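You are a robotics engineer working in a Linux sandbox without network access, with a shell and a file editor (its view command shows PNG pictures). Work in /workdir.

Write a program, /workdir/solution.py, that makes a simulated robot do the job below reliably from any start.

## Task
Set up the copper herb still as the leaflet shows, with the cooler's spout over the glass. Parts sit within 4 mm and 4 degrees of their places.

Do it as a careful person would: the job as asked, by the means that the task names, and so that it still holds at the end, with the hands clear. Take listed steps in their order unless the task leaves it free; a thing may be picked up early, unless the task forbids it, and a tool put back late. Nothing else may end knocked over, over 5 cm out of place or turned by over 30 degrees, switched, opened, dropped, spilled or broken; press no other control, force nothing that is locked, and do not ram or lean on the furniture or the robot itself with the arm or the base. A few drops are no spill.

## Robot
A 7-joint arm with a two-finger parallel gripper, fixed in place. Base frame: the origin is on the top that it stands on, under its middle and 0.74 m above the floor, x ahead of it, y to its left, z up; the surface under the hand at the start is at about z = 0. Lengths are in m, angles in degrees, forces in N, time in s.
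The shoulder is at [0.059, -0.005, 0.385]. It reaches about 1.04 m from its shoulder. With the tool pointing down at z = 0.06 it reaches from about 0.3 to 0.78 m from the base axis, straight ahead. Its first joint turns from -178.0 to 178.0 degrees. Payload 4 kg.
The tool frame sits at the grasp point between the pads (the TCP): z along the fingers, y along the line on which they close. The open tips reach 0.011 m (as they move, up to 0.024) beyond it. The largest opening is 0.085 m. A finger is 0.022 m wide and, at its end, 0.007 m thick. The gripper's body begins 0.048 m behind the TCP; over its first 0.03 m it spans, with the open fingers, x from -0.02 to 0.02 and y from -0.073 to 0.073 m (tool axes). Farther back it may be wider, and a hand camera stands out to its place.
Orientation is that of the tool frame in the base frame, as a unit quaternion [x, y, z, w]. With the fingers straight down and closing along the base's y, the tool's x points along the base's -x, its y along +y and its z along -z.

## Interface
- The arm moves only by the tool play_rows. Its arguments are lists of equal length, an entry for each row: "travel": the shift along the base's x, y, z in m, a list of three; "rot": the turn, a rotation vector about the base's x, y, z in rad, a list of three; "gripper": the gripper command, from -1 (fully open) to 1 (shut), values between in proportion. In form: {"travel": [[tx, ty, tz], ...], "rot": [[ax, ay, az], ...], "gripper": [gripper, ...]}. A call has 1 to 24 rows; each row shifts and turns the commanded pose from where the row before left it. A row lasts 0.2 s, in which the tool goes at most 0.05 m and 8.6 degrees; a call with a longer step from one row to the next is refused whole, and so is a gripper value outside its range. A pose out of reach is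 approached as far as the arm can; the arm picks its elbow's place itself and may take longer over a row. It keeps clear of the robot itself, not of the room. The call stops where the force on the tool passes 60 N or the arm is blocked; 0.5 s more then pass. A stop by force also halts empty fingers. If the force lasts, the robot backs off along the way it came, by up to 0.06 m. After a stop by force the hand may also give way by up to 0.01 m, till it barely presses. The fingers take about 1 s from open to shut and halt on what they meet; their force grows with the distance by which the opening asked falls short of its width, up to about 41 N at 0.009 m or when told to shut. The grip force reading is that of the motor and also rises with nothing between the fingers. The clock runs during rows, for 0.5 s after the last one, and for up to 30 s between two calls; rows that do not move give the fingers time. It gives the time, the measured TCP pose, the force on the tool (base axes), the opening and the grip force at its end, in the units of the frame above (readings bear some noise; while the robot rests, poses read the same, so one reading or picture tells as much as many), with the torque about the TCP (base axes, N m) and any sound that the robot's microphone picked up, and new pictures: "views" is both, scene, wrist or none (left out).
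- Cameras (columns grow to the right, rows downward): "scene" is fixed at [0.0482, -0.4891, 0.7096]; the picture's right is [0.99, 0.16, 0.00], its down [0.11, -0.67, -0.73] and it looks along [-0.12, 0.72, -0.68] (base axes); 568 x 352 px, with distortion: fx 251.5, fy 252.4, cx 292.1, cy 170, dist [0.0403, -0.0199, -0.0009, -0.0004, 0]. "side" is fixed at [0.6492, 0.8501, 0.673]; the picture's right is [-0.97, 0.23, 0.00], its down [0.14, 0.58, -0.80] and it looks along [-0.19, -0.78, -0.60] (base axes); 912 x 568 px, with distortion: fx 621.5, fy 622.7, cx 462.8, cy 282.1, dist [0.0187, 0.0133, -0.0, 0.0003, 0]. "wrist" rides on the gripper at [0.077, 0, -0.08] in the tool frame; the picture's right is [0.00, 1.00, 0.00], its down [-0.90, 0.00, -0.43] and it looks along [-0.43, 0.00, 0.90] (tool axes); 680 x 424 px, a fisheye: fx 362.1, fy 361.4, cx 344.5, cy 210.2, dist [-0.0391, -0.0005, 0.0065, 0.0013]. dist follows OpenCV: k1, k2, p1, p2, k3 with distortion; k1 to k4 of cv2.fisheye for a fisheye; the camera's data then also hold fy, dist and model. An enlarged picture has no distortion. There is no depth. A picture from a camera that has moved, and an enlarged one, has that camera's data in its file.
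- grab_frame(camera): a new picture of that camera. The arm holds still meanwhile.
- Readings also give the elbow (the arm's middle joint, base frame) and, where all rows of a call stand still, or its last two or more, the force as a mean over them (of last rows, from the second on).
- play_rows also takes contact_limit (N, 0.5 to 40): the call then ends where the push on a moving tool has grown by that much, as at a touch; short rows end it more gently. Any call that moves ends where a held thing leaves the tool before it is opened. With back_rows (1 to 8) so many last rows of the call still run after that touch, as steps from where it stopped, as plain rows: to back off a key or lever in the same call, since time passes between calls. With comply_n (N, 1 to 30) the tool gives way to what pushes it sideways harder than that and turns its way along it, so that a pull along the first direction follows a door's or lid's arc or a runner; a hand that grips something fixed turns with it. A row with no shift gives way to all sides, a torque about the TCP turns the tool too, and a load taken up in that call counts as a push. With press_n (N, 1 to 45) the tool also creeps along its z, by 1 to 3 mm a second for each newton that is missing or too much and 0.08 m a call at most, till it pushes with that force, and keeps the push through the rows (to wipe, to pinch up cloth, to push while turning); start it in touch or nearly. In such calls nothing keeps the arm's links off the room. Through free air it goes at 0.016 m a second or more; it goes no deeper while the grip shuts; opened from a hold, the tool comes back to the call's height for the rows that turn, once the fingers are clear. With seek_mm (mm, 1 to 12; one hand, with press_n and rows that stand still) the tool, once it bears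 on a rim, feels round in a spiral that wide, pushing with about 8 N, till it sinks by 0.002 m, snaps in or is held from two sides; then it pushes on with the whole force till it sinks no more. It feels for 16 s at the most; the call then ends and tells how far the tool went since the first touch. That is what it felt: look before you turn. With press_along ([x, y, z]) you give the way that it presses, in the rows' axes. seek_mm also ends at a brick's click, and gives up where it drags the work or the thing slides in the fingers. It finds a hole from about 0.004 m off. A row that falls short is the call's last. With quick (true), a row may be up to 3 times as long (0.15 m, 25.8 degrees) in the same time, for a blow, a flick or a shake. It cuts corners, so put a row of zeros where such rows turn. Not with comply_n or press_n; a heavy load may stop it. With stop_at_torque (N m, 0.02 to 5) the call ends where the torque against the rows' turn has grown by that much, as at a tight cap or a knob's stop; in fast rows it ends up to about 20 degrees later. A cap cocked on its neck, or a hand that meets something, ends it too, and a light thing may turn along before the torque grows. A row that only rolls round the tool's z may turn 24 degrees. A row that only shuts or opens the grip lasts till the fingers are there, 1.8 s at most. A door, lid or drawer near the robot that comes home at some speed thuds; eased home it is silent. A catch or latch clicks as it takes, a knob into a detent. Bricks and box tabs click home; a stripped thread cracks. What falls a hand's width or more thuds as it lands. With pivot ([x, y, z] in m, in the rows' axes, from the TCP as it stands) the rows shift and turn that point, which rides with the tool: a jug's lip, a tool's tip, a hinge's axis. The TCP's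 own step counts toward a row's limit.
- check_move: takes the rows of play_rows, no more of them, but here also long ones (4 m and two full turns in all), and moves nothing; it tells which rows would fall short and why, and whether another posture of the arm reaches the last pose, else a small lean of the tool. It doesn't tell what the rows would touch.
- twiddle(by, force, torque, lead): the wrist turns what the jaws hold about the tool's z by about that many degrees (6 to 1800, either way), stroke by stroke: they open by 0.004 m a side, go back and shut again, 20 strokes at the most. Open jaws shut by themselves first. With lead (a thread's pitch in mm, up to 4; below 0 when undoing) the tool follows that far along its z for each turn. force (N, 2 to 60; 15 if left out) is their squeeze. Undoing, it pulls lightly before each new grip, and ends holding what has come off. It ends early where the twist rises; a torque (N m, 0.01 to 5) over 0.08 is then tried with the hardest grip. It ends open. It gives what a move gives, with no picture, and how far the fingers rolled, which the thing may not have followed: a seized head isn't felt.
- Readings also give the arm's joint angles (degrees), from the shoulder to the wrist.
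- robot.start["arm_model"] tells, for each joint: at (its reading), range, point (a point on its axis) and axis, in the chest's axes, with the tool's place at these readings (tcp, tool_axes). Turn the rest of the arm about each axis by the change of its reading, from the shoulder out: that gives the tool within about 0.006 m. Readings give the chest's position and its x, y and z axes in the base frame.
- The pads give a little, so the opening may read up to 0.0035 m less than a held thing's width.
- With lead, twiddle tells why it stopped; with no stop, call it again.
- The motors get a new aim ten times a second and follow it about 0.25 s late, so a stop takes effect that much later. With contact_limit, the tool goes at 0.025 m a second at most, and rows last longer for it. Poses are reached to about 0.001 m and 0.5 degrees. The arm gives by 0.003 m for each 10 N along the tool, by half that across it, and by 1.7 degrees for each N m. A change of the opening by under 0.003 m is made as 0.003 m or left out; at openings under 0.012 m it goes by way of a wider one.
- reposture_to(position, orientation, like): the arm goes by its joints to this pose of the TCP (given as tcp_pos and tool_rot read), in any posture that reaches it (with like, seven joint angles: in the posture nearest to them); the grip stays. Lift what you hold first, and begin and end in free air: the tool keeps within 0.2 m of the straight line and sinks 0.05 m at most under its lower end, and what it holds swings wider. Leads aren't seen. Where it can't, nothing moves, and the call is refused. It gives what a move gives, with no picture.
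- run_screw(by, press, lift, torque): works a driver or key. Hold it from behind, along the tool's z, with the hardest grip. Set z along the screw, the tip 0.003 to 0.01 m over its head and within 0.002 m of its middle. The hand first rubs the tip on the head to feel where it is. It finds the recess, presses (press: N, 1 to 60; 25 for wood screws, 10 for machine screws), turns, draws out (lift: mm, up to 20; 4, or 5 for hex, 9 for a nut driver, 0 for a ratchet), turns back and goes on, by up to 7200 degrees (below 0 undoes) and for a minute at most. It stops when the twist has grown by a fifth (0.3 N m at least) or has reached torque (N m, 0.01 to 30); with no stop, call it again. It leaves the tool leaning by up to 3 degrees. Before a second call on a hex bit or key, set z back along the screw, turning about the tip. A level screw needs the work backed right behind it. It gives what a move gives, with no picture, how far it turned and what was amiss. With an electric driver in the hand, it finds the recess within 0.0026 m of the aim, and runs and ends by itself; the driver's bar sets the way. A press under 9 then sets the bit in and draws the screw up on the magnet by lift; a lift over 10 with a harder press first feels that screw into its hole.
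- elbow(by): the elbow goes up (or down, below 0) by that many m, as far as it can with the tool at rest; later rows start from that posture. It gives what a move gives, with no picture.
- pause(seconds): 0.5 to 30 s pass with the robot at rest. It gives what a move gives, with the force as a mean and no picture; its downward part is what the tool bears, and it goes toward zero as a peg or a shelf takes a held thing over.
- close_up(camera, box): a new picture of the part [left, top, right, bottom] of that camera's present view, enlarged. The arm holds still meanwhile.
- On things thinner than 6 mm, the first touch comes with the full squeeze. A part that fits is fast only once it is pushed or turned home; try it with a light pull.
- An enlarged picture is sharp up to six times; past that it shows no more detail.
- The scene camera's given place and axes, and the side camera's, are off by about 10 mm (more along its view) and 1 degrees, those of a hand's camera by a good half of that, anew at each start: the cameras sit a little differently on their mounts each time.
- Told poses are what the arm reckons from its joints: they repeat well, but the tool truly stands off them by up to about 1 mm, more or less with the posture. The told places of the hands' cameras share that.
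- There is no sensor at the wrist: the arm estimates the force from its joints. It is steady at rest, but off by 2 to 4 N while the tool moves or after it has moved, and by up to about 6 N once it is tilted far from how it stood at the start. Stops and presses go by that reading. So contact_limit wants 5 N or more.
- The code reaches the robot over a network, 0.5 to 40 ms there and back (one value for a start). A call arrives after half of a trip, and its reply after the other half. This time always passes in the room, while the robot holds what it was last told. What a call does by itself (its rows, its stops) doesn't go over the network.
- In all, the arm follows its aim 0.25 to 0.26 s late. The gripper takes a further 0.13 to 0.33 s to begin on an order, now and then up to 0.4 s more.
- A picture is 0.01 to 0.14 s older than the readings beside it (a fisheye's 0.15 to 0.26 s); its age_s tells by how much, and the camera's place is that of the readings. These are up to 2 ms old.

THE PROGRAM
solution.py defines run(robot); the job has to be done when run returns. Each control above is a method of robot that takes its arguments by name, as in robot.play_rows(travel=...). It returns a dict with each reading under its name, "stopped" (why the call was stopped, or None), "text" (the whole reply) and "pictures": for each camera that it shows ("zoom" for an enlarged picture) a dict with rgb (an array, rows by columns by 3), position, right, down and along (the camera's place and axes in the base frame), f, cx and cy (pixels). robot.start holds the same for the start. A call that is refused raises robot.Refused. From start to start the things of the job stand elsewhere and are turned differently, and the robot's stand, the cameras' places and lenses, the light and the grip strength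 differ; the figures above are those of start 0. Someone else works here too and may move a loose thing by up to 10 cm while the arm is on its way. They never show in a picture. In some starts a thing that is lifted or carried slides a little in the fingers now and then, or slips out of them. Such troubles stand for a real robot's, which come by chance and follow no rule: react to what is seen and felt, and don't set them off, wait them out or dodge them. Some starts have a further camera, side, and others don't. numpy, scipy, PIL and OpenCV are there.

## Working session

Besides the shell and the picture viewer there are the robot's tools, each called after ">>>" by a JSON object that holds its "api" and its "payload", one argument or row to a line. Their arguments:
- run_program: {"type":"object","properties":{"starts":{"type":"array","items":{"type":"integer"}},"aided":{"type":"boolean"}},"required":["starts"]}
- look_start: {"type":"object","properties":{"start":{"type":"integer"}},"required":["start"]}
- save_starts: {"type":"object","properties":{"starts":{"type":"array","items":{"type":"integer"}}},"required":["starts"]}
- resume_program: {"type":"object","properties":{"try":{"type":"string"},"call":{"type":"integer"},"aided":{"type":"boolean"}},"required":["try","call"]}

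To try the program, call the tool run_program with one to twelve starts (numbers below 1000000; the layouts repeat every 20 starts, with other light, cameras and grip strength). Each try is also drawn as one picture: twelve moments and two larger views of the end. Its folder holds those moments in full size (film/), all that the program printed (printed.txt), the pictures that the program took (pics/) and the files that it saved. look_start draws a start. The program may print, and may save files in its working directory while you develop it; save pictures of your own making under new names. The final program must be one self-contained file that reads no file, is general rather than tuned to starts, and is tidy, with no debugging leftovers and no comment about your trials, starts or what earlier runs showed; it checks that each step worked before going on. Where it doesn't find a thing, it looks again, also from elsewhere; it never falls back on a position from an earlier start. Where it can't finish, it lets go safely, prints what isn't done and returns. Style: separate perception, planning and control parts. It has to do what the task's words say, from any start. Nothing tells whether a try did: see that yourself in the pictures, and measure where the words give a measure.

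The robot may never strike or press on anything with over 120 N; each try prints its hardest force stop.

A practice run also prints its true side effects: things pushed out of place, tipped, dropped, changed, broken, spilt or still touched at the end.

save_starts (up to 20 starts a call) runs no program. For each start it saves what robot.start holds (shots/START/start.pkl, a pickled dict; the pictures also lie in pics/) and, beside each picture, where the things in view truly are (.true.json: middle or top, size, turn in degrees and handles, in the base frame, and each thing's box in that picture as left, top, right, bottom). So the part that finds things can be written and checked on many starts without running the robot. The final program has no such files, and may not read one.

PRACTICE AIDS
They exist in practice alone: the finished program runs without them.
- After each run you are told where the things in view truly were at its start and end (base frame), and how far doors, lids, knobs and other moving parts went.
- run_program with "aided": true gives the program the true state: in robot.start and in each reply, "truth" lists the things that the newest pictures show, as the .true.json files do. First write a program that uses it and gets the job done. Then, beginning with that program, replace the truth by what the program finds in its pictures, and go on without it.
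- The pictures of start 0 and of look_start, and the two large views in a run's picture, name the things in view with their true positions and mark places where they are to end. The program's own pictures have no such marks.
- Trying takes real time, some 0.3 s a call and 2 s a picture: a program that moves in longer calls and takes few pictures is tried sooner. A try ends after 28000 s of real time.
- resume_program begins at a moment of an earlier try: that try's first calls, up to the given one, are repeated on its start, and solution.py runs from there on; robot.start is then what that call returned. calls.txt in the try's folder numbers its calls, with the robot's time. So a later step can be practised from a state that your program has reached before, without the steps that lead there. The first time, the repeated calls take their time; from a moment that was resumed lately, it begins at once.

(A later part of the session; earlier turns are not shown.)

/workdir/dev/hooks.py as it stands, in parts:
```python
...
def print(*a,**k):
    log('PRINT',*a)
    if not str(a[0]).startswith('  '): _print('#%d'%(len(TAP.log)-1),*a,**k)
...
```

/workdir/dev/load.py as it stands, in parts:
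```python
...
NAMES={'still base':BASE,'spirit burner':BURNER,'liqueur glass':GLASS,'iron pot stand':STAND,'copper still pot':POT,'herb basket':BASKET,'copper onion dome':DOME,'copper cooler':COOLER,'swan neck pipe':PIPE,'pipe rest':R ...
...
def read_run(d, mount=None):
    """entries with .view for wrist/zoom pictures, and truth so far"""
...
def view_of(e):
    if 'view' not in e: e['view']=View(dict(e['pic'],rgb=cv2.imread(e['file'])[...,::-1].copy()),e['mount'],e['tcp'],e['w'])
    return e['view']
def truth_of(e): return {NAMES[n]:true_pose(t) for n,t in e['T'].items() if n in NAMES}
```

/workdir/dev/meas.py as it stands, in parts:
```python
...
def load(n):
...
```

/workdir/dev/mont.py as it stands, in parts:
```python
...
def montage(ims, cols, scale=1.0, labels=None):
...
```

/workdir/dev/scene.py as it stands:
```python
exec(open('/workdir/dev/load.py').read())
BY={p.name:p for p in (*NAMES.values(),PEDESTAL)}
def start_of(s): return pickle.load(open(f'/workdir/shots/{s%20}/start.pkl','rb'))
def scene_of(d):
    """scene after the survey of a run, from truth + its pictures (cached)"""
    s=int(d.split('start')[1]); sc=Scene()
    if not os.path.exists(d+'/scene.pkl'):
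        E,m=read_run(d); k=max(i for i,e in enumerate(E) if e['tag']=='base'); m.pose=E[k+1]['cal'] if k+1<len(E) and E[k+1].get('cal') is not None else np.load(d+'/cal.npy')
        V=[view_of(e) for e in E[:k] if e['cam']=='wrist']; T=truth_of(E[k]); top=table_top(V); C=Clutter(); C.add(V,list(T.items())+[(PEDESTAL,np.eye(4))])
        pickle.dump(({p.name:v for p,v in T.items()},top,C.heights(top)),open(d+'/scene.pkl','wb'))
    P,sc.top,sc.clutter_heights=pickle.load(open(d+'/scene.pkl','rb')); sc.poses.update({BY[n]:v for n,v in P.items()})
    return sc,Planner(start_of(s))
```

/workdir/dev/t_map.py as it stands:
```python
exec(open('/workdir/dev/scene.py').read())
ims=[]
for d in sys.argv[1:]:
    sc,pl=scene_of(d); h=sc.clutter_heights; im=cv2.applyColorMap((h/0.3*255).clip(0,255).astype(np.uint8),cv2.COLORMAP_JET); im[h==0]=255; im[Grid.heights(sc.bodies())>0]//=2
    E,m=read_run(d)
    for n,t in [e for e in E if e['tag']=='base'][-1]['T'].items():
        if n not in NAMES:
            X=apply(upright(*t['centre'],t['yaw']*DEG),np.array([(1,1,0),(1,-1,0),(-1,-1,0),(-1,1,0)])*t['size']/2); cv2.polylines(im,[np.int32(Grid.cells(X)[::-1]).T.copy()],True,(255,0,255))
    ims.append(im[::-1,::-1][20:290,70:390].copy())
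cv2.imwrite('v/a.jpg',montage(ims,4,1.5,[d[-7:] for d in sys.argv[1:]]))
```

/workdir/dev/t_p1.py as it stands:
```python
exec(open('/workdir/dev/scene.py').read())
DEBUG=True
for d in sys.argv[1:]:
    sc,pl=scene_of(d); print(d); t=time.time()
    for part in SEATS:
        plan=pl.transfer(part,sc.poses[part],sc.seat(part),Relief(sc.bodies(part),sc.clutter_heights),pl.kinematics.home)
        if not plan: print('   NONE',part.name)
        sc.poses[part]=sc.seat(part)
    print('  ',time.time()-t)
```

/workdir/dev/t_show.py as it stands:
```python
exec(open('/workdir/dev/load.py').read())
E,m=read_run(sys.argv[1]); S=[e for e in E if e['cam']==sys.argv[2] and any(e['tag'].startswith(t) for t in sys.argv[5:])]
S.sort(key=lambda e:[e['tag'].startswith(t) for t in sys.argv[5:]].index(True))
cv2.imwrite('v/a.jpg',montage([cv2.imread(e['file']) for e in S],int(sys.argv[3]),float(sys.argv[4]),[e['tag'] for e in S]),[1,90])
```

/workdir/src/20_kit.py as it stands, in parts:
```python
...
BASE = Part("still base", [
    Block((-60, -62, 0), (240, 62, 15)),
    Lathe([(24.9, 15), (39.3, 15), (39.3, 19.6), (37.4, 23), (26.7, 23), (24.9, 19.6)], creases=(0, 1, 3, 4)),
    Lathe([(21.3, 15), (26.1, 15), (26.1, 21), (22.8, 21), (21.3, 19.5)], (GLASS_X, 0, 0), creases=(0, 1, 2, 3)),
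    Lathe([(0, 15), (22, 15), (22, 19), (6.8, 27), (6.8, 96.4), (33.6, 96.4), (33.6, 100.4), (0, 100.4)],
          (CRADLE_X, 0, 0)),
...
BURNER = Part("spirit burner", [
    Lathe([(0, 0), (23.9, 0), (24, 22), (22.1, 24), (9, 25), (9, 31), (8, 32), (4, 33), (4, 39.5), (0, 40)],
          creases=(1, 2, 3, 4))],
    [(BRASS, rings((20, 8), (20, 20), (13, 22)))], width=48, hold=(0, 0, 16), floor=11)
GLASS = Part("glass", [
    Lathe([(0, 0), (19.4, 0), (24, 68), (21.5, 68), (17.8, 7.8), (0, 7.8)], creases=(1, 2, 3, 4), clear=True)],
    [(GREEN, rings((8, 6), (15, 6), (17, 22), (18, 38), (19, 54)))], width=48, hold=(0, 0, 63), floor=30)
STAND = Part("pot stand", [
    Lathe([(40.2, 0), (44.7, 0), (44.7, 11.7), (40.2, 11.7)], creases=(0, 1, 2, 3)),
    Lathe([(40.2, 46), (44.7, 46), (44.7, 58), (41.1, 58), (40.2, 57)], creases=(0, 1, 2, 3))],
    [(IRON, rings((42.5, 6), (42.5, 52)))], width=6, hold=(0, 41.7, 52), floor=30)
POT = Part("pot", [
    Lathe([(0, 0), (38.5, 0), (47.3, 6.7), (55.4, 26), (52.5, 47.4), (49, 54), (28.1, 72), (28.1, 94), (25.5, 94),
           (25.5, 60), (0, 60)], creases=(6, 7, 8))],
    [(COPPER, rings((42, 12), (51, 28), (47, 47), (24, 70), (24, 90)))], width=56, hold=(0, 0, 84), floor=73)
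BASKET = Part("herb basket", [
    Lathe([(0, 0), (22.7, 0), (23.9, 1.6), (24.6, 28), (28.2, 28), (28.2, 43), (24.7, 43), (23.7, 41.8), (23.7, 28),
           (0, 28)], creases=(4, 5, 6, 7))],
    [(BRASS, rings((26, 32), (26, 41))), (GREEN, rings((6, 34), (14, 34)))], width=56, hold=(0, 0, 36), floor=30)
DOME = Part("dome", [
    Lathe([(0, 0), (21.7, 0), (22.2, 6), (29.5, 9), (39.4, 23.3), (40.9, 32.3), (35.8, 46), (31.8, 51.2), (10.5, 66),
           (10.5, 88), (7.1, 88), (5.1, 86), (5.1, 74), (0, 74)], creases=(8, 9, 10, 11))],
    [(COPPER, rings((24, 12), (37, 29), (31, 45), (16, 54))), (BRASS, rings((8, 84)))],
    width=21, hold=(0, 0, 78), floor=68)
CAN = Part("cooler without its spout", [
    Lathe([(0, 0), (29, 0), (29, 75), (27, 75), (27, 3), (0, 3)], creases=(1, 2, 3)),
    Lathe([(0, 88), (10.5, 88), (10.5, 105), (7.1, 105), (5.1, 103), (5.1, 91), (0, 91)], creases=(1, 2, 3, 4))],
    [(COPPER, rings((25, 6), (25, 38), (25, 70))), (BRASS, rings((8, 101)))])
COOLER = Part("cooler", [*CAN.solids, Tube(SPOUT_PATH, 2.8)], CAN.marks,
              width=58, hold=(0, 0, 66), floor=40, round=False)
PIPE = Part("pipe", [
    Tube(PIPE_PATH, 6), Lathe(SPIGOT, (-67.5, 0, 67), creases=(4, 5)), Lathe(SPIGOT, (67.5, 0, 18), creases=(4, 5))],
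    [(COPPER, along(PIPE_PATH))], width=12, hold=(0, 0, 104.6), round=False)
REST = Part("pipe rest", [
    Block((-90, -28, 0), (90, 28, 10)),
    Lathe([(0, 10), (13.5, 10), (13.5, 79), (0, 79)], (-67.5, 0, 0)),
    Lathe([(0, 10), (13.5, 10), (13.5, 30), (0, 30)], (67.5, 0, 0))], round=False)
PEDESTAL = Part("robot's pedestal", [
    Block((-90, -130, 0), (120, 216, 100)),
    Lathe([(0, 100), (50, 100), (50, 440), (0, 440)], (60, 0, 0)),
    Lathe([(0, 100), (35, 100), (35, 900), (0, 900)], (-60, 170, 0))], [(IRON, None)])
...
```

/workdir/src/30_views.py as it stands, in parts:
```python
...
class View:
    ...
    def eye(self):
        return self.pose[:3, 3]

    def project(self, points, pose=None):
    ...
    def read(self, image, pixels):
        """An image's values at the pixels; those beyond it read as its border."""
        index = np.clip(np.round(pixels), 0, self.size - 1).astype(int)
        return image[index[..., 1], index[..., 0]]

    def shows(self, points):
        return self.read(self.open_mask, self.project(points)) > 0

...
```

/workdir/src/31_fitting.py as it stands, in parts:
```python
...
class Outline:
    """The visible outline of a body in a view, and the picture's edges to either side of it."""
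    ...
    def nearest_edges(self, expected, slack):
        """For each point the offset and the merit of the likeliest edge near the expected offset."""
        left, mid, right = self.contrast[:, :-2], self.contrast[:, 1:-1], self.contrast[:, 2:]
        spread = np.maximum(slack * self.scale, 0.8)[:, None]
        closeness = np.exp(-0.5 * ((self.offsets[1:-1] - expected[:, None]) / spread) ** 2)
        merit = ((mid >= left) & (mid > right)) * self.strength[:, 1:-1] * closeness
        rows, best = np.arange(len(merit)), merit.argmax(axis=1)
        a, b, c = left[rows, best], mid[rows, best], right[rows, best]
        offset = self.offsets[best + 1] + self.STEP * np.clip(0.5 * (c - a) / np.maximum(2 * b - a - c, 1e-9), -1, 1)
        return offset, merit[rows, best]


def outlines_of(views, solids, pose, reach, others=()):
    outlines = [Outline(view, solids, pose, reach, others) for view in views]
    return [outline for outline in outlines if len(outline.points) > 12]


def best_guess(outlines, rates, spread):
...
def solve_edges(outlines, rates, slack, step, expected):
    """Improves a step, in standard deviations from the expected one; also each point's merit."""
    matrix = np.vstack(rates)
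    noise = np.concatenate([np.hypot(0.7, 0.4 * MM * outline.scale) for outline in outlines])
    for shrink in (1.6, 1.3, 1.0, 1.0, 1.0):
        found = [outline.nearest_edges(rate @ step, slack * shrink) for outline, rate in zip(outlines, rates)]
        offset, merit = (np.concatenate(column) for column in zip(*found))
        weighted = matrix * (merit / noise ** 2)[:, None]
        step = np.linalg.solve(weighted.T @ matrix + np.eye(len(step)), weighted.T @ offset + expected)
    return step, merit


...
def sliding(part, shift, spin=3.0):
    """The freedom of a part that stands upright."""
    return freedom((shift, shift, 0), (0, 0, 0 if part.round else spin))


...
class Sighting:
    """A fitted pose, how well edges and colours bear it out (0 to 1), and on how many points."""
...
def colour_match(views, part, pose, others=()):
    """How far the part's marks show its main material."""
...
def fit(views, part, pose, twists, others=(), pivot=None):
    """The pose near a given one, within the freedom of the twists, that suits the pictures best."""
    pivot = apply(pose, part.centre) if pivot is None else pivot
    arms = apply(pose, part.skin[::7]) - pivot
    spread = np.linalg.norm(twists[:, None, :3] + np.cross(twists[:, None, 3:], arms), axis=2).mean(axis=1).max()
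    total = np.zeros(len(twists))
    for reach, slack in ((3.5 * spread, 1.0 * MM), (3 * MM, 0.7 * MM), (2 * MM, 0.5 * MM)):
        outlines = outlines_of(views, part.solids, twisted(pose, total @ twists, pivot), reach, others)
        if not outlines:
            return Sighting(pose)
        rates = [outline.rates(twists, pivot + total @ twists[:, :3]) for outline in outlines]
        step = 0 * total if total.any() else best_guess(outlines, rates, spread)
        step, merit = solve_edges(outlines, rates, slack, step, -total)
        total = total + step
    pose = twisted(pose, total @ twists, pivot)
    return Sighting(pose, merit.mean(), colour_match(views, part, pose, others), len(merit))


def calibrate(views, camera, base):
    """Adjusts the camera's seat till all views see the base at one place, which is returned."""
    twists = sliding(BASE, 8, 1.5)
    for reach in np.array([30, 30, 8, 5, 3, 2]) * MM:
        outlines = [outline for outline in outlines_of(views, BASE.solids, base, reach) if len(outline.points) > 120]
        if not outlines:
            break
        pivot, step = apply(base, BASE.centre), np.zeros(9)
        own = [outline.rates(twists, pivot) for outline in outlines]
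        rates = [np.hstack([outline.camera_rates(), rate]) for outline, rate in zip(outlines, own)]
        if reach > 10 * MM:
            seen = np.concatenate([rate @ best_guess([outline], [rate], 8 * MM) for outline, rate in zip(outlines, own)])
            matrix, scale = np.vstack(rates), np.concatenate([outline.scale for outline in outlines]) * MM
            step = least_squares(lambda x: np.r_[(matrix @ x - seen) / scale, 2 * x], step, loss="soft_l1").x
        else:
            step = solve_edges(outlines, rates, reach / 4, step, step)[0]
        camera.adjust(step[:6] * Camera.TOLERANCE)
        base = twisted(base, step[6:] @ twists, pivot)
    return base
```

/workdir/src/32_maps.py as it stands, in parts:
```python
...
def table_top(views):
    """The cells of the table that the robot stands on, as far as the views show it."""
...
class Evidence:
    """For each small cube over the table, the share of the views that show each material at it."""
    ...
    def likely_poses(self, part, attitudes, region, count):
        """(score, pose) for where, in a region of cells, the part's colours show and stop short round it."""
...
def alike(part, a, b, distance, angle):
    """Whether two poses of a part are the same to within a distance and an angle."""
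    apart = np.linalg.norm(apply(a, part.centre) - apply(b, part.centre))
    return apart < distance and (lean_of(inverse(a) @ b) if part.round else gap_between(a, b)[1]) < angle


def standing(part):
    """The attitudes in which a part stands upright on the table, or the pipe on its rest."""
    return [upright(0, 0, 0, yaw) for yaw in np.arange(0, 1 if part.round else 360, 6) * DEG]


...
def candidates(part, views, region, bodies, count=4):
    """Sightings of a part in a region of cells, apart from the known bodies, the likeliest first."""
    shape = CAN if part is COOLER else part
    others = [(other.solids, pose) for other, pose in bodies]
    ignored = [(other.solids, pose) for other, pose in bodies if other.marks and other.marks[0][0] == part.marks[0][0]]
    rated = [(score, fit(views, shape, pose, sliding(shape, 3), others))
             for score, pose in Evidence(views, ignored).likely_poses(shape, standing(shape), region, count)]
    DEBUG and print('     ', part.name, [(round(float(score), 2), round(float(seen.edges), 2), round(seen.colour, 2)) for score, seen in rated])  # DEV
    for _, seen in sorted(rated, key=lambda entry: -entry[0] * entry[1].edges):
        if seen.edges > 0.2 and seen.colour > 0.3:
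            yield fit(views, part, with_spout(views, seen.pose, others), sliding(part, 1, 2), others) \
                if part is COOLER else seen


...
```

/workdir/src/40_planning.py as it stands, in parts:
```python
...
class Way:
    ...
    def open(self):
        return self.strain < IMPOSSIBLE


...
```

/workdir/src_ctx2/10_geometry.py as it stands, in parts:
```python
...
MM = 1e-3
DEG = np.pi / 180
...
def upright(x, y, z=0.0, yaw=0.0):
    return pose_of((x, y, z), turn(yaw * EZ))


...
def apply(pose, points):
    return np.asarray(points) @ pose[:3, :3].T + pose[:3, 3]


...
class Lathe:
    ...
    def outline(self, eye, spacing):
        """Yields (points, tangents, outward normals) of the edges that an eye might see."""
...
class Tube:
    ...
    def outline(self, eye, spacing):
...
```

```bash
cd /workdir; grep -E 'glass|REFUSED' runs/013_start7/log.txt | cut -c1-170; grep -h -E 'stand' runs/013_start0/log.txt | cut -c1-150; grep -h REFUSED runs/013*/log.txt | cut -c1-300; grep -hE 'touch .*(True|False)' runs/013*/log.txt | cut -c1-100
```

```text
#26 t38 REFUSED it found no way there; nothing moved
#42 t71 PRINT       glass [(0.51, 0.25, 0.66), (0.31, 0.41, 0.39), (0.17, 0.2, 0.22), (0.16, 0.22, 0.23)]
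#45 t88 found glass e0.49 c0.90 n192 lean 0.0 err [-322.4  366.4    0. ] yaw 0.0 tilt 0
#82 t155 PRINT    plan glass: cost 2.3 pick 1.4 try 0 swing 0.0 q [ 21.  37.   0. 119. -35.  40. -36.] -> [ 15.  35.   0. 118.  28.  45.  31.]
#88 t169 hover glass e0.27 c0.48 n172 lean 0.0 err [-319.5  370.1    0. ] yaw 0.0 tilt 0
#88 t169 PRINT the glass is not where it was
#104 t203 PRINT       glass [(0.52, 0.2, 0.61), (0.28, 0.25, 0.37), (0.23, 0.25, 0.34), (0.18, 0.19, 0.17)]
#107 t207 found glass e0.37 c0.53 n210 lean 0.0 err [-323.1  379.5    0. ] yaw 0.0 tilt 0
#107 t207 PRINT    plan glass: cost 3.5 pick 2.5 try 0 swing 0.0 q [ 23.  37.   0. 118. -36.  40. -37.] -> [ 15.  35.   0. 118.  28.  45.  31.]
#114 t222 hover glass e0.25 c0.38 n175 lean 0.0 err [-325.1  375.3    0. ] yaw 0.0 tilt 0
#114 t222 PRINT the glass is not where it was
#128 t248 PRINT       glass [(0.51, 0.22, 0.63), (0.25, 0.25, 0.42), (0.22, 0.19, 0.25), (0.21, 0.2, 0.22)]
#131 t254 found glass e0.31 c0.60 n171 lean 0.0 err [-319.9  371.4    0. ] yaw 0.0 tilt 0
#134 t258 found glass e0.48 c0.40 n325 lean 0.0 err [-472.2  508.     0. ] yaw 0.0 tilt 0
#134 t258 PRINT    plan glass: cost 72.9 pick 71.7 try 0 swing 0.0 q [ 32.  58.   0. 106. -53.  62. -15.] -> [31. 59.  0. 95. 31. 75. 16.]
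#147 t281 PRINT    plan glass: cost 2.8 pick 1.8 try 0 swing 0.0 q [ 100.   38.    0.  115.   40.   39. -134.] -> [  15.   35.    0.  118.   28.   45. -149.]
#151 t290 hover glass e0.42 c0.07 n257 lean 0.0 err [-478.   509.7    0. ] yaw 0.0 tilt 0
#151 t290 PRINT the glass is not where it was
#170 t334 PRINT       glass [(0.41, 0.23, 0.17), (0.27, 0.24, 0.5), (0.23, 0.25, 0.2), (0.18, 0.16, 0.02)]
#176 t347 found glass e0.31 c0.57 n170 lean 0.0 err [-319.   371.6    0. ] yaw 0.0 tilt 0
#206 t388 REFUSED it found no way there; nothing moved
#209 t391 PRINT       glass [(0.44, 0.22, 0.6), (0.37, 0.38, 0.61), (0.18, 0.27, 0.2), (0.15, 0.22, 0.26)]
#209 t391 found glass e0.38 c0.61 n522 lean 0.0 err [ 1.9 -0.2  0. ] yaw 0.0 tilt 0
#209 t391 PRINT    plan glass: cost 51.5 pick 49.7 try 1 swing 0.0 q [-35.  75.   0.  41. -35.  92. -47.] -> [ 27.  50.   0. 104.  31.  65.  19.]
#221 t416 PRINT    plan glass: cost 1.6 pick 0.8 try 0 swing 0.0 q [ 5. 48.  0. 90. 35. 44. 74.] -> [ 15.  35.   0. 118.  28.  45.  31.]
#225 t421 hover glass e0.62 c0.92 n325 lean 0.0 err [ 1.7 -0.8  0. ] yaw 0.0 tilt 0
#228 t427 open glass e0.59 c0.98 n325 lean 0.0 err [ 1.4 -1.1  0. ] yaw 0.0 tilt 0
#231 t430 shut glass e0.56 c0.96 n263 lean 0.0 err [ 1.  -1.1  0. ] yaw 0.0 tilt 0
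#236 t439 above glass e0.68 c0.80 n260 lean 0.5 err [0.9 0.3 1.2] yaw 0.0 tilt 0 change [-0.1  1.5  1.4] [-0.4 -0.2 -0. ]
#238 t443 touch glass [-0.2  0.9  1. ] [-2.4 -1.9  1.9] True
#240 t444 touch glass e0.70 c0.82 n259 lean 0.2 err [0.9 1.3 1. ] yaw 0.0 tilt 0 change [0.  0.2 0. ] [ 0.1  0.1 -0. ]
#244 t448 done glass e0.73 c0.86 n265 lean 0.0 err [0.3 0.3 0. ] yaw 0.0 tilt 0
#47 t77 PRINT       pot stand [(0.48, 0.52, 0.92), (0.21, 0.18, 0.39), (0.19, 0.18, 0.26), (0.18, 0.17, 0.31)]
#47 t77 found pot stand e0.52 c0.92 n2047 lean 0.0 err [-0.  -0.1  0. ] yaw 0.0 tilt 0
#93 t163 PRINT    plan pot stand: cost 0.9 pick 0.3 try 0 swing 0.0 q [ 22.  66.   0.  44. -12.  72. -78.] -> [ -1.  35.   0. 112.  -6.  44. -17.]
#98 t174 hover pot stand e0.79 c0.99 n814 lean 0.0 err [ 0.2 -0.   0. ] yaw 0.0 tilt 0
#101 t180 open pot stand e0.18 c0.11 n646 lean 0.0 err [-40.4 -83.9   0. ] yaw 0.0 tilt 0
#101 t180 PRINT the pot stand is not where it was
#121 t223 PRINT       pot stand [(0.59, 0.49, 0.98), (0.12, 0.17, 0.31), (0.11, 0.2, 0.37), (0.11, 0.13, 0.18)]
#121 t223 found pot stand e0.49 c0.98 n1925 lean 0.0 err [0.3 0.4 0. ] yaw 0.0 tilt 0
#121 t223 PRINT    plan pot stand: cost 1.5 pick 0.8 try 0 swing 0.0 q [ 41.  63.   0.  55.  16.  41. 144.] -> [ 32.  40.   0. 108.  30.  47.  41.]
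#125 t231 hover pot stand e0.77 c1.00 n815 lean 0.0 err [ 0.8 -0.3  0. ] yaw 0.0 tilt 0
#128 t236 open pot stand e0.74 c1.00 n592 lean 0.0 err [ 0.9 -0.9  0. ] yaw 0.0 tilt 0
#131 t239 shut pot stand e0.73 c1.00 n545 lean 0.0 err [ 0.3 -1.5  0. ] yaw 0.0 tilt 0
#136 t251 above pot stand e0.78 c1.00 n543 lean 0.2 err [-0.3 -0.6  1.4] yaw 0.0 tilt 0 change [-0.2 -0.   0.5] [-0.2 -0.1 -0.1]
#138 t255 touch pot stand [-0.4 -0.4  0.6] [-0.4  1.  -3.1] True
#140 t256 touch pot stand e0.75 c1.00 n542 lean 0.2 err [-0.7 -0.4  0.8] yaw 0.0 tilt 0 change [-0.1 -0.   0.1] [ 0.  0. -0.]
#144 t261 done pot stand e0.77 c0.96 n680 lean 0.0 err [-0.4 -1.3  0. ] yaw 0.0 tilt 0
#13 t23 REFUSED it found no way there; nothing moved
#26 t38 REFUSED it found no way there; nothing moved
#206 t388 REFUSED it found no way there; nothing moved
#63 t119 touch spirit burner [-0.4 -0.2  0.6] [-0.8  1.4  0.6] True
#87 t157 touch glass [0.1 0.4 1.3] [-0.6  0.6  0.6] True
#138 t255 touch pot stand [-0.4 -0.4  0.6] [-0.4  1.  -3.1] True
#160 t288 touch pot [0.4 0.5 1.2] [-0.7  0.7 -3.5] True
#187 t342 touch herb basket [0.1 0.3 0.8] [-0.1  1.8  2.1] True
#212 t384 touch dome [ 0.1 -0.1  1. ] [-2.3  2.3 -1.4] True
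#236 t428 touch cooler [0.1 0.4 0.7] [-1.3  0.8 -2.9] True
#259 t461 touch pipe [0.7 0.4 0.5] [-1.1  2.1 -0.7] True
#62 t112 touch spirit burner [ 0.1  0.4 -0.1] [0.3 0.5 0.4] True
#85 t146 touch glass [-0.4  0.4  1.3] [-0.5  0.3  0.2] True
#109 t186 touch pot stand [-0.2 -0.4  0.3] [ 0.   0.8 -2.4] True
#132 t223 touch pot [ 0.8 -0.2  0.5] [-0.4  0.8 -2. ] True
#155 t259 touch herb basket [-0.1  0.   0.3] [-0.8  0.4  1.1] True
#178 t292 touch dome [-0.  -1.   1.7] [ 0.1 -0.1  0.9] True
#201 t328 touch cooler [0.8 0.  0.6] [-0.6  1.1 -3.3] True
#238 t392 touch pipe [ 0.5 -0.4 -2.9] [0.6 1.  1.1] True
#58 t106 touch spirit burner [-0.3  1.6  3.5] [-2.3  4.6  0.4] True
#82 t143 touch glass [0.  0.6 1.2] [-0.5  1.   0.7] True
#108 t187 touch pot stand [-0.3 -0.4  0.8] [-0.8  1.7 -1.3] True
#131 t222 touch pot [ 0.4 -0.6  0.8] [-0.7  1.6 -1.7] True
#158 t282 touch herb basket [0.2 0.7 0.3] [1.5 0.2 1.6] True
#181 t316 touch dome [0.3 0.  2.2] [-1.2  1.7 -0.5] True
#204 t352 touch cooler [0.5 0.1 0.9] [-0.4  1.9 -0.9] True
#227 t384 touch pipe [ 0.   0.1 -2.1] [-1.2  0.8  1.2] True
#76 t150 touch spirit burner [-0.9  0.  -0.2] [-0.6 -1.   2.2] True
#238 t443 touch glass [-0.2  0.9  1. ] [-2.4 -1.9  1.9] True
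#262 t483 touch pot stand [-0.1 -0.4  0.9] [-0.7 -2.7 -1.5] True
#288 t529 touch pot [0.5 0.4 1.1] [-0.5  0.1 -2.7] True
#313 t571 touch herb basket [ 0.5  0.3 -0.3] [-1.6  0.   2.8] True
#337 t609 touch dome [-0.4 -0.2  2.6] [-0.3 -0.8 -0.3] True
#363 t652 touch cooler [0.7 1.  0.8] [-1.7 -1.4 -2.3] True
#388 t690 touch pipe [-0.3 -0.4 -2.3] [-1.5  0.4  2.2] True
```

```bash
cd /workdir && python dev/t_show.py runs/013_start7 zoom 6 0.4 'hover glass' 'open glass' 'shut glass' 'above glass' 'done glass' 'doubt'
```

```text
(no output)
```

View /workdir/v/a.jpg

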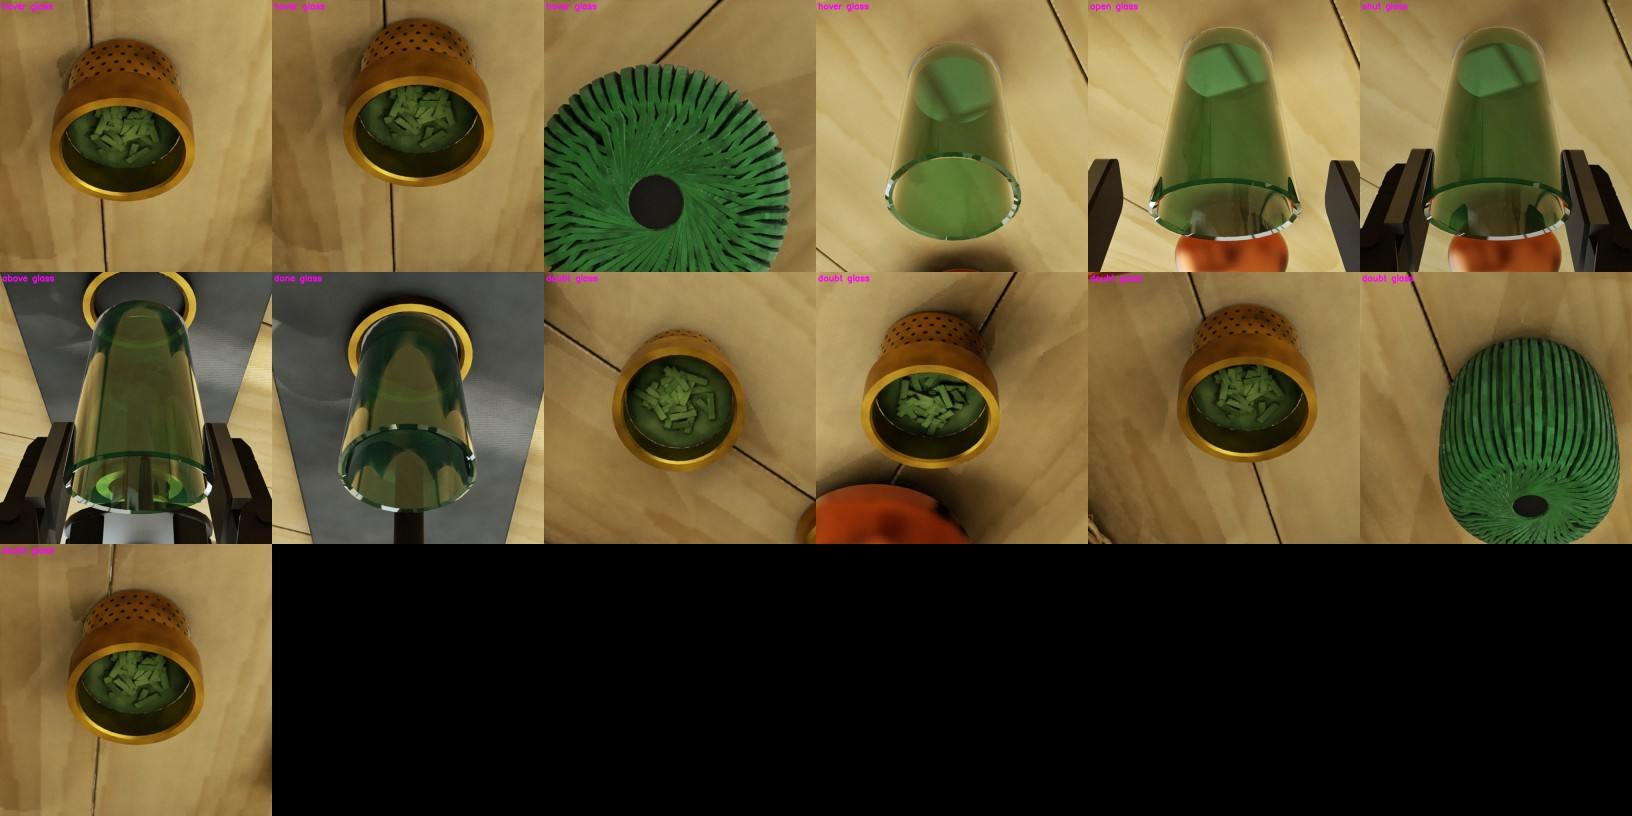

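```bash
cd /workdir && grep -E 'base|burner' runs/013_start13/log.txt | grep -v PRINT | cut -c1-150;  grep -hE '(shut|above|touch|done) (pipe|dome) e' runs/013_start{13,7,12}/log.txt | cut -c1-150
```

```text
#41 t63 base still base e0.73 c0.86 n2737 lean 0.0 err [ 0.7 -0.   0. ] yaw -0.0 tilt 0
#41 t63 found spirit burner e0.55 c0.92 n551 lean 0.0 err [-0.7 -0.6  0. ] yaw 0.0 tilt 0
#46 t86 hover spirit burner e0.85 c0.72 n206 lean 0.0 err [-1.1 -0.1  0. ] yaw 0.0 tilt 0
#49 t92 open spirit burner e0.75 c0.60 n189 lean 0.0 err [-2.8 -0.1  0. ] yaw 0.0 tilt 0
#52 t95 shut spirit burner e0.79 c0.48 n150 lean 0.0 err [-2.8  0.8  0. ] yaw 0.0 tilt 0
#56 t102 above spirit burner e0.80 c0.54 n151 lean 0.7 err [-0.1  2.8  0.2] yaw 0.0 tilt 0 change [0.4 0.  0.3] [0.1 0.6 0. ]
#58 t106 touch spirit burner [-0.3  1.6  3.5] [-2.3  4.6  0.4] True
#60 t107 touch spirit burner e0.75 c0.59 n142 lean 1.1 err [ 1.8 -2.3  1.2] yaw 0.0 tilt 1 change [ 5.5 -0.   0.7] [-0.1 -1.  -0. ]
#64 t111 done spirit burner e0.79 c0.81 n172 lean 0.0 err [0.  1.3 0. ] yaw 0.0 tilt 0
#174 t301 shut dome e0.71 c0.81 n163 lean 0.0 err [1.3 0.3 0. ] yaw 0.0 tilt 0
#179 t312 above dome e0.83 c0.80 n161 lean 0.6 err [1.2 1.1 1.9] yaw 0.0 tilt 0 change [0.3 0.7 2.4] [-0.4  0.1  0. ]
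#183 t317 touch dome e0.82 c0.78 n164 lean 0.5 err [1.  0.3 2.4] yaw 0.0 tilt 0 change [-0.1 -0.2  0.2] [-0.4  0.2  0. ]
#187 t321 done dome e0.76 c0.83 n236 lean 0.0 err [ 0.8 -0.   0. ] yaw 0.0 tilt 0
#220 t370 shut pipe e0.76 c1.00 n121 lean 0.0 err [-0.3 -0.7  0. ] yaw -0.6 tilt 0
#225 t379 above pipe e0.87 c0.92 n133 lean 0.4 err [-0.3  0.8 -1.8] yaw -0.1 tilt 1 change [-0.6  1.1 -1.9] [ 0.3 -0.2 -0.1]
#229 t385 touch pipe e0.85 c0.90 n133 lean 0.3 err [-0.1  1.4 -2.2] yaw -0.9 tilt 0 change [ 0.1  0.1 -0.1] [ 0.1 -0.2 -0.2]
#233 t389 done pipe e0.73 c0.94 n254 lean 0.0 err [0.8 1.1 0. ] yaw -0.5 tilt 0
#330 t594 shut dome e0.65 c0.89 n159 lean 0.0 err [ 0.6 -1.3  0. ] yaw 0.0 tilt 0
#335 t605 above dome e0.83 c0.85 n162 lean 0.6 err [1.1 0.3 2.5] yaw 0.0 tilt 0 change [0.4 0.9 3. ] [-0.3  0.4 -0. ]
#339 t610 touch dome e0.83 c0.83 n164 lean 0.6 err [ 0.8 -0.2  2.4] yaw 0.0 tilt 0 change [-0.1 -0.2  0.1] [-0.5  0.2 -0. ]
#343 t614 done dome e0.76 c0.86 n237 lean 0.0 err [ 0.8 -0.8  0. ] yaw 0.0 tilt 0
#381 t676 shut pipe e0.71 c0.98 n117 lean 0.0 err [ 0.4 -1.6  0. ] yaw 0.6 tilt 1
#386 t685 above pipe e0.81 c0.79 n132 lean 1.2 err [-0.7  0.1 -1.3] yaw 0.1 tilt 1 change [-1.2  1.6 -1.7] [ 1.2 -0.5 -0.7]
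#390 t691 touch pipe e0.81 c0.73 n131 lean 1.2 err [-1.3 -0.3 -2.1] yaw -0.6 tilt 0 change [-0.5  0.6  0.1] [ 1.1 -0.1 -0.2]
#394 t695 done pipe e0.73 c0.74 n253 lean 0.0 err [0.2 0.6 0. ] yaw -0.2 tilt 0
#171 t279 shut dome e0.79 c0.81 n172 lean 0.0 err [-0.6 -0.7  0. ] yaw 0.0 tilt 0
#176 t288 above dome e0.83 c0.77 n172 lean 0.3 err [-0.8 -0.4  2.4] yaw 0.0 tilt 0 change [-0.1  0.1  1.7] [ 0.2  0.4 -0. ]
#180 t293 touch dome e0.83 c0.88 n171 lean 0.4 err [-1.  -0.   1.8] yaw 0.0 tilt 0 change [-0.3  0.   0.1] [ 0.1  0.6 -0. ]
#184 t297 done dome e0.80 c0.90 n236 lean 0.0 err [-0.6 -0.2  0. ] yaw 0.0 tilt 0
#231 t378 shut pipe e0.77 c1.00 n120 lean 0.0 err [-0.1  0.5  0. ] yaw 0.1 tilt 1
#236 t387 above pipe e0.86 c1.00 n135 lean 1.1 err [ 1.3 -0.  -2.9] yaw 0.3 tilt 1 change [-0.  -1.5 -2.5] [-0.7 -0.3  0.6]
#240 t393 touch pipe e0.83 c1.00 n135 lean 0.4 err [ 1.5  0.6 -3.4] yaw 0.6 tilt 0 change [ 0.  -0.5 -0.6] [-0.3 -0.2  0.3]
#244 t397 done pipe e0.78 c1.00 n246 lean 0.0 err [-0.4  0.5  0. ] yaw 0.0 tilt 0
```

```bash
cd /workdir && python - <<'EOF'
def rep(a,b):
    global s
    assert s.count(a)==1,(s.count(a),a); s=s.replace(a,b)
p='src/31_fitting.py'; s=open(p).read()
rep('''        return offset, merit[rows, best]
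''','''        return offset, merit[rows, best]

    def support(self, expected, slack):
        """How much better each point finds an edge at the expected offset than beside it."""
        spread = np.maximum(slack * self.scale, 0.8)
        beside = [self.nearest_edges(expected + steps * spread, slack)[1] for steps in (-5, -3, 3, 5)]
        return self.nearest_edges(expected, slack)[1] - np.median(beside, axis=0)
''')
rep("(2 * MM, 0.5 * MM)):","(3.5 * MM, 0.5 * MM)):")
rep('''        step, merit = solve_edges(outlines, rates, slack, step, -total)
''','''        step = solve_edges(outlines, rates, slack, step, -total)
''')
rep('''    return Sighting(pose, merit.mean(), colour_match(views, part, pose, others), len(merit))''','''    support = np.concatenate([outline.support(rate @ step, slack) for outline, rate in zip(outlines, rates)])
    return Sighting(pose, support.mean(), colour_match(views, part, pose, others), len(support))''')
rep("from the expected one; also each point's merit.","from the expected one.")
rep("    return step, merit\n","    return step\n")
rep("reach / 4, step, step)[0]","reach / 4, step, step)")
open(p,'w').write(s)
p='src/32_maps.py'; s=open(p).read()
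rep("if other.marks and other.marks[0][0] == part.marks[0][0]]","if part.marks[0][0] in dict(other.marks)]")
open(p,'w').write(s)
EOF
cat > dev/t_det.py <<'EOF'
exec(open('/workdir/dev/load.py').read())
BY={p.name:p for p in NAMES.values()}; good={}; bad={}
for d in sys.argv[1:]:
    E,m=read_run(d); k=max(i for i,e in enumerate(E) if e['tag']=='base'); m.pose=E[k+1]['cal'] if k+1<len(E) and E[k+1].get('cal') is not None else np.load(d+'/cal.npy')
    V=[view_of(e) for e in E[:k] if e['cam']=='wrist']; T=truth_of(E[k]); top=table_top(V); P={PEDESTAL:np.eye(4),BASE:T[BASE]}
    for p in (POT,DOME,COOLER,PIPE,STAND,BASKET,BURNER,GLASS):
        shape=CAN if p is COOLER else p; others=[(o.solids,q) for o,q in P.items()]; ign=[(o.solids,q) for o,q in P.items() if p.marks[0][0] in dict(o.marks)]; hit=False
        for score,pose in Evidence(V,ign).likely_poses(shape,standing(shape),top,4):
            s=fit(V,shape,pose,sliding(shape,3),others); ok=alike(shape,s.pose,T[p],5*MM,6*DEG); hit|=ok; (good if ok else bad).setdefault(p.name,[]).append((s.edges,score,s.colour))
        if not hit: print(d,p.name,'NONE')
        P[p]=T[p]
        if p is PIPE: P[REST]=T[p]
    for e in E[k+1:]:
        if e['cam']=='zoom' and e['tag'].split()[0] in('hover','open','shut','done','doubt'):
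            p=BY[e['tag'].split(' ',1)[1]]; T=truth_of(e); v=view_of(e); del e['view']
            g=e['poses'].get(p.name)
            if g is None: g=upright(*(v.eye-v.pose[:3,2]*(v.eye[2]-.034)/v.pose[2,2])[:2])
            s=fit([v],p,g,sliding(p,3),[(BY[n].solids,q) for n,q in e['poses'].items() if n!=p.name and n in BY]); ok=alike(p,s.pose,T[p],5*MM,6*DEG); (good if ok else bad).setdefault('zoom '+p.name,[]).append((s.edges,0,s.colour))
for n in good: print(n,'good',np.array(sorted(good[n])[:3]).ravel(),'bad',np.array(sorted(bad.get(n,[]))[::-1][:3]).ravel())
EOF
(python dev/t_det.py runs/010* runs/013* > v/1.txt &  python dev/t_det.py runs/011* > v/2.txt; wait); cat v/1.txt v/2.txt
```

```text
runs/010_start12 glass NONE
runs/013_start12 glass NONE
pot good [0.31 0.76 0.99 0.31 0.76 1.   0.31 0.76 0.99] bad [0.09 0.32 0.39 0.09 0.39 0.45 0.08 0.36 0.44]
dome good [0.36 1.   0.89 0.36 1.   0.89 0.39 0.82 0.78] bad [0.13 0.43 0.71 0.12 0.54 0.83 0.11 0.55 0.83]
cooler good [0.21 0.44 0.81 0.21 0.44 0.82 0.28 0.33 0.96] bad [0.07 0.12 0.   0.07 0.15 0.18 0.06 0.13 0.51]
pipe good [0.28 0.46 0.93 0.28 0.63 0.97 0.31 0.45 0.88] bad [0.17 0.37 0.41 0.14 0.36 0.73 0.13 0.32 0.35]
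pot stand good [0.23 0.55 0.94 0.23 0.49 0.91 0.25 0.53 0.93] bad [0.07 0.18 0.23 0.07 0.18 0.23 0.07 0.2  0.21]
herb basket good [0.26 0.82 0.73 0.3  0.89 0.7  0.32 1.15 0.77] bad [0.08 0.4  0.38 0.06 0.17 0.33 0.06 0.19 0.41]
spirit burner good [0.41 0.77 0.93 0.42 0.78 0.93 0.42 0.65 0.88] bad [0.08 0.12 0.28 0.07 0.15 0.56 0.07 0.14 0.24]
glass good [0.22 0.36 0.52 0.27 0.5  0.84 0.28 0.3  0.39] bad [0.09 0.42 0.66 0.09 0.42 0.66 0.08 0.21 0.4 ]
zoom spirit burner good [0.34 0.   0.71 0.36 0.   0.77 0.4  0.   0.6 ] bad []
zoom glass good [0.27 0.   0.96 0.28 0.   0.98 0.31 0.   0.67] bad [0.07 0.   0.16 0.06 0.   0.73 0.04 0.   0.11]
zoom pot stand good [0.21 0.   1.   0.35 0.   1.   0.36 0.   0.99] bad [0.05 0.   0.22]
zoom pot good [0.37 0.   0.81 0.4  0.   0.92 0.42 0.   0.81] bad []
zoom herb basket good [0.28 0.   0.58 0.28 0.   0.5  0.4  0.   0.66] bad []
zoom dome good [0.34 0.   0.98 0.35 0.   1.   0.35 0.   0.89] bad []
zoom cooler good [0.33 0.   0.85 0.33 0.   0.81 0.33 0.   0.97] bad []
zoom pipe good [0.42 0.   1.   0.46 0.   0.98 0.46 0.   0.97] bad []
pot good [0.25 0.64 0.97 0.25 0.63 0.98 0.34 0.81 0.99] bad [0.11 0.32 0.7  0.09 0.35 0.45 0.08 0.27 0.42]
dome good [0.31 0.96 0.92 0.33 0.98 0.88 0.36 1.21 0.89] bad [0.18 0.5  0.81 0.14 0.41 0.68 0.14 0.44 0.71]
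cooler good [0.18 0.35 0.91 0.23 0.5  0.81 0.23 0.38 0.92] bad [0.06 0.14 0.07 0.06 0.11 0.22 0.05 0.14 0.47]
pipe good [0.22 0.69 0.94 0.3  0.49 1.   0.3  0.67 0.93] bad [0.15 0.49 0.57 0.15 0.37 0.4  0.15 0.32 0.6 ]
pot stand good [0.21 0.54 0.91 0.26 0.23 0.42 0.27 0.41 0.81] bad [0.08 0.12 0.14 0.06 0.16 0.32 0.05 0.12 0.32]
herb basket good [0.19 0.82 0.54 0.26 0.82 0.71 0.3  1.12 0.83] bad [0.07 0.32 0.38 0.05 0.36 0.36 0.05 0.25 0.34]
spirit burner good [0.35 0.67 0.92 0.36 0.4  0.89 0.4  0.76 0.91] bad [0.08 0.12 0.05 0.07 0.19 0.39 0.07 0.16 0.55]
glass good [0.22 0.4  0.69 0.28 0.36 0.61 0.28 0.34 0.48] bad [0.09 0.19 0.34 0.08 0.3  0.4  0.08 0.28 0.35]
```

```bash
cd /workdir && cat > dev/t_g.py <<'EOF'
exec(open('/workdir/dev/load.py').read())
ims=[]
for d in sys.argv[1:]:
    E,m=read_run(d); k=max(i for i,e in enumerate(E) if e['tag']=='base'); m.pose=E[k+1]['cal'] if k+1<len(E) and E[k+1].get('cal') is not None else np.load(d+'/cal.npy')
    V=[view_of(e) for e in E[:k] if e['cam']=='wrist']; T=truth_of(E[k]); top=table_top(V); p=GLASS; others=[(o.solids,q) for o,q in T.items() if o is not p]
    for score,pose in Evidence(V,[(BASKET.solids,T[BASKET])]).likely_poses(p,standing(p),top,4):
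        e=(pose-T[p])[:2,3]/MM
        if np.abs(e).max()<30:
            print(d,round(score,2),e,[((s.pose-T[p])[:2,3]/MM,round(s.edges,2)) for s in [fit(V,p,pose,sliding(p,k),others) for k in(3,5)]+[fit(V,p,T[p],sliding(p,.5),others)]])
    if d==sys.argv[1]:
        for v in V:
            c=apply(T[p],p.centre)[None]
            if v.shows(c)[0]:
                u=v.project(c)[0]; im=cv2.getRectSubPix(v.rgb[...,::-1].copy(),(80,80),tuple(u)); im=cv2.resize(im,None,fx=4,fy=4,interpolation=cv2.INTER_CUBIC)
                for q in Outline(v,p.solids,T[p],.002).pixels: cv2.circle(im,np.int32((q-u+40)*4),1,(255,0,255),-1)
                ims.append(im)
cv2.imwrite('v/a.jpg',montage(ims,5,1,['']*len(ims)))
EOF
python dev/t_g.py runs/010_start12 runs/013_start12 runs/010_start9 runs/013_start7 runs/011_start{0,13,14}
```

```text
runs/010_start12 0.42 [17. -6.] [(array([ 5.37, -2.63]), np.float64(0.09)), (array([ 0.22, -0.37]), np.float64(0.3)), (array([ 0.19, -0.44]), np.float64(0.3))]
runs/013_start12 0.42 [17. -6.] [(array([ 5.95, -3.37]), np.float64(0.09)), (array([ 0.42, -0.43]), np.float64(0.3)), (array([ 0.41, -0.39]), np.float64(0.3))]
runs/010_start9 0.36 [ -5. -14.] [(array([ 2.55, -2.98]), np.float64(0.22)), (array([ 1.29, -0.61]), np.float64(0.33)), (array([ 1.22, -0.59]), np.float64(0.34))]
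runs/013_start7 0.3 [12.  1.] [(array([ 1.38, -0.58]), np.float64(0.28)), (array([ 1.34, -0.59]), np.float64(0.28)), (array([ 1.26, -0.56]), np.float64(0.28))]
runs/011_start0 0.36 [-11. -16.] [(array([-10.96, -18.72]), np.float64(0.07)), (array([-0.81, -0.76]), np.float64(0.36)), (array([-0.76, -0.72]), np.float64(0.36))]
runs/011_start0 0.26 [4. 4.] [(array([-0.79, -0.76]), np.float64(0.36)), (array([-0.8 , -0.76]), np.float64(0.36)), (array([-0.76, -0.72]), np.float64(0.36))]
runs/011_start13 0.41 [8. 3.] [(array([0.75, 1.31]), np.float64(0.31)), (array([0.73, 1.31]), np.float64(0.31)), (array([0.69, 1.23]), np.float64(0.32))]
runs/011_start13 0.21 [ 13. -22.] [(array([ 13.41, -24.47]), np.float64(0.01)), (array([ 20.17, -33.27]), np.float64(0.03)), (array([0.69, 1.23]), np.float64(0.32))]
runs/011_start14 0.4 [ 5. -3.] [(array([1.29, 0.14]), np.float64(0.22)), (array([1.29, 0.14]), np.float64(0.22)), (array([1.15, 0.15]), np.float64(0.22))]
runs/011_start14 0.19 [ 25. -23.] [(array([ 23.03, -26.08]), np.float64(0.04)), (array([ 29.41, -33.26]), np.float64(0.05)), (array([1.15, 0.15]), np.float64(0.22))]
```

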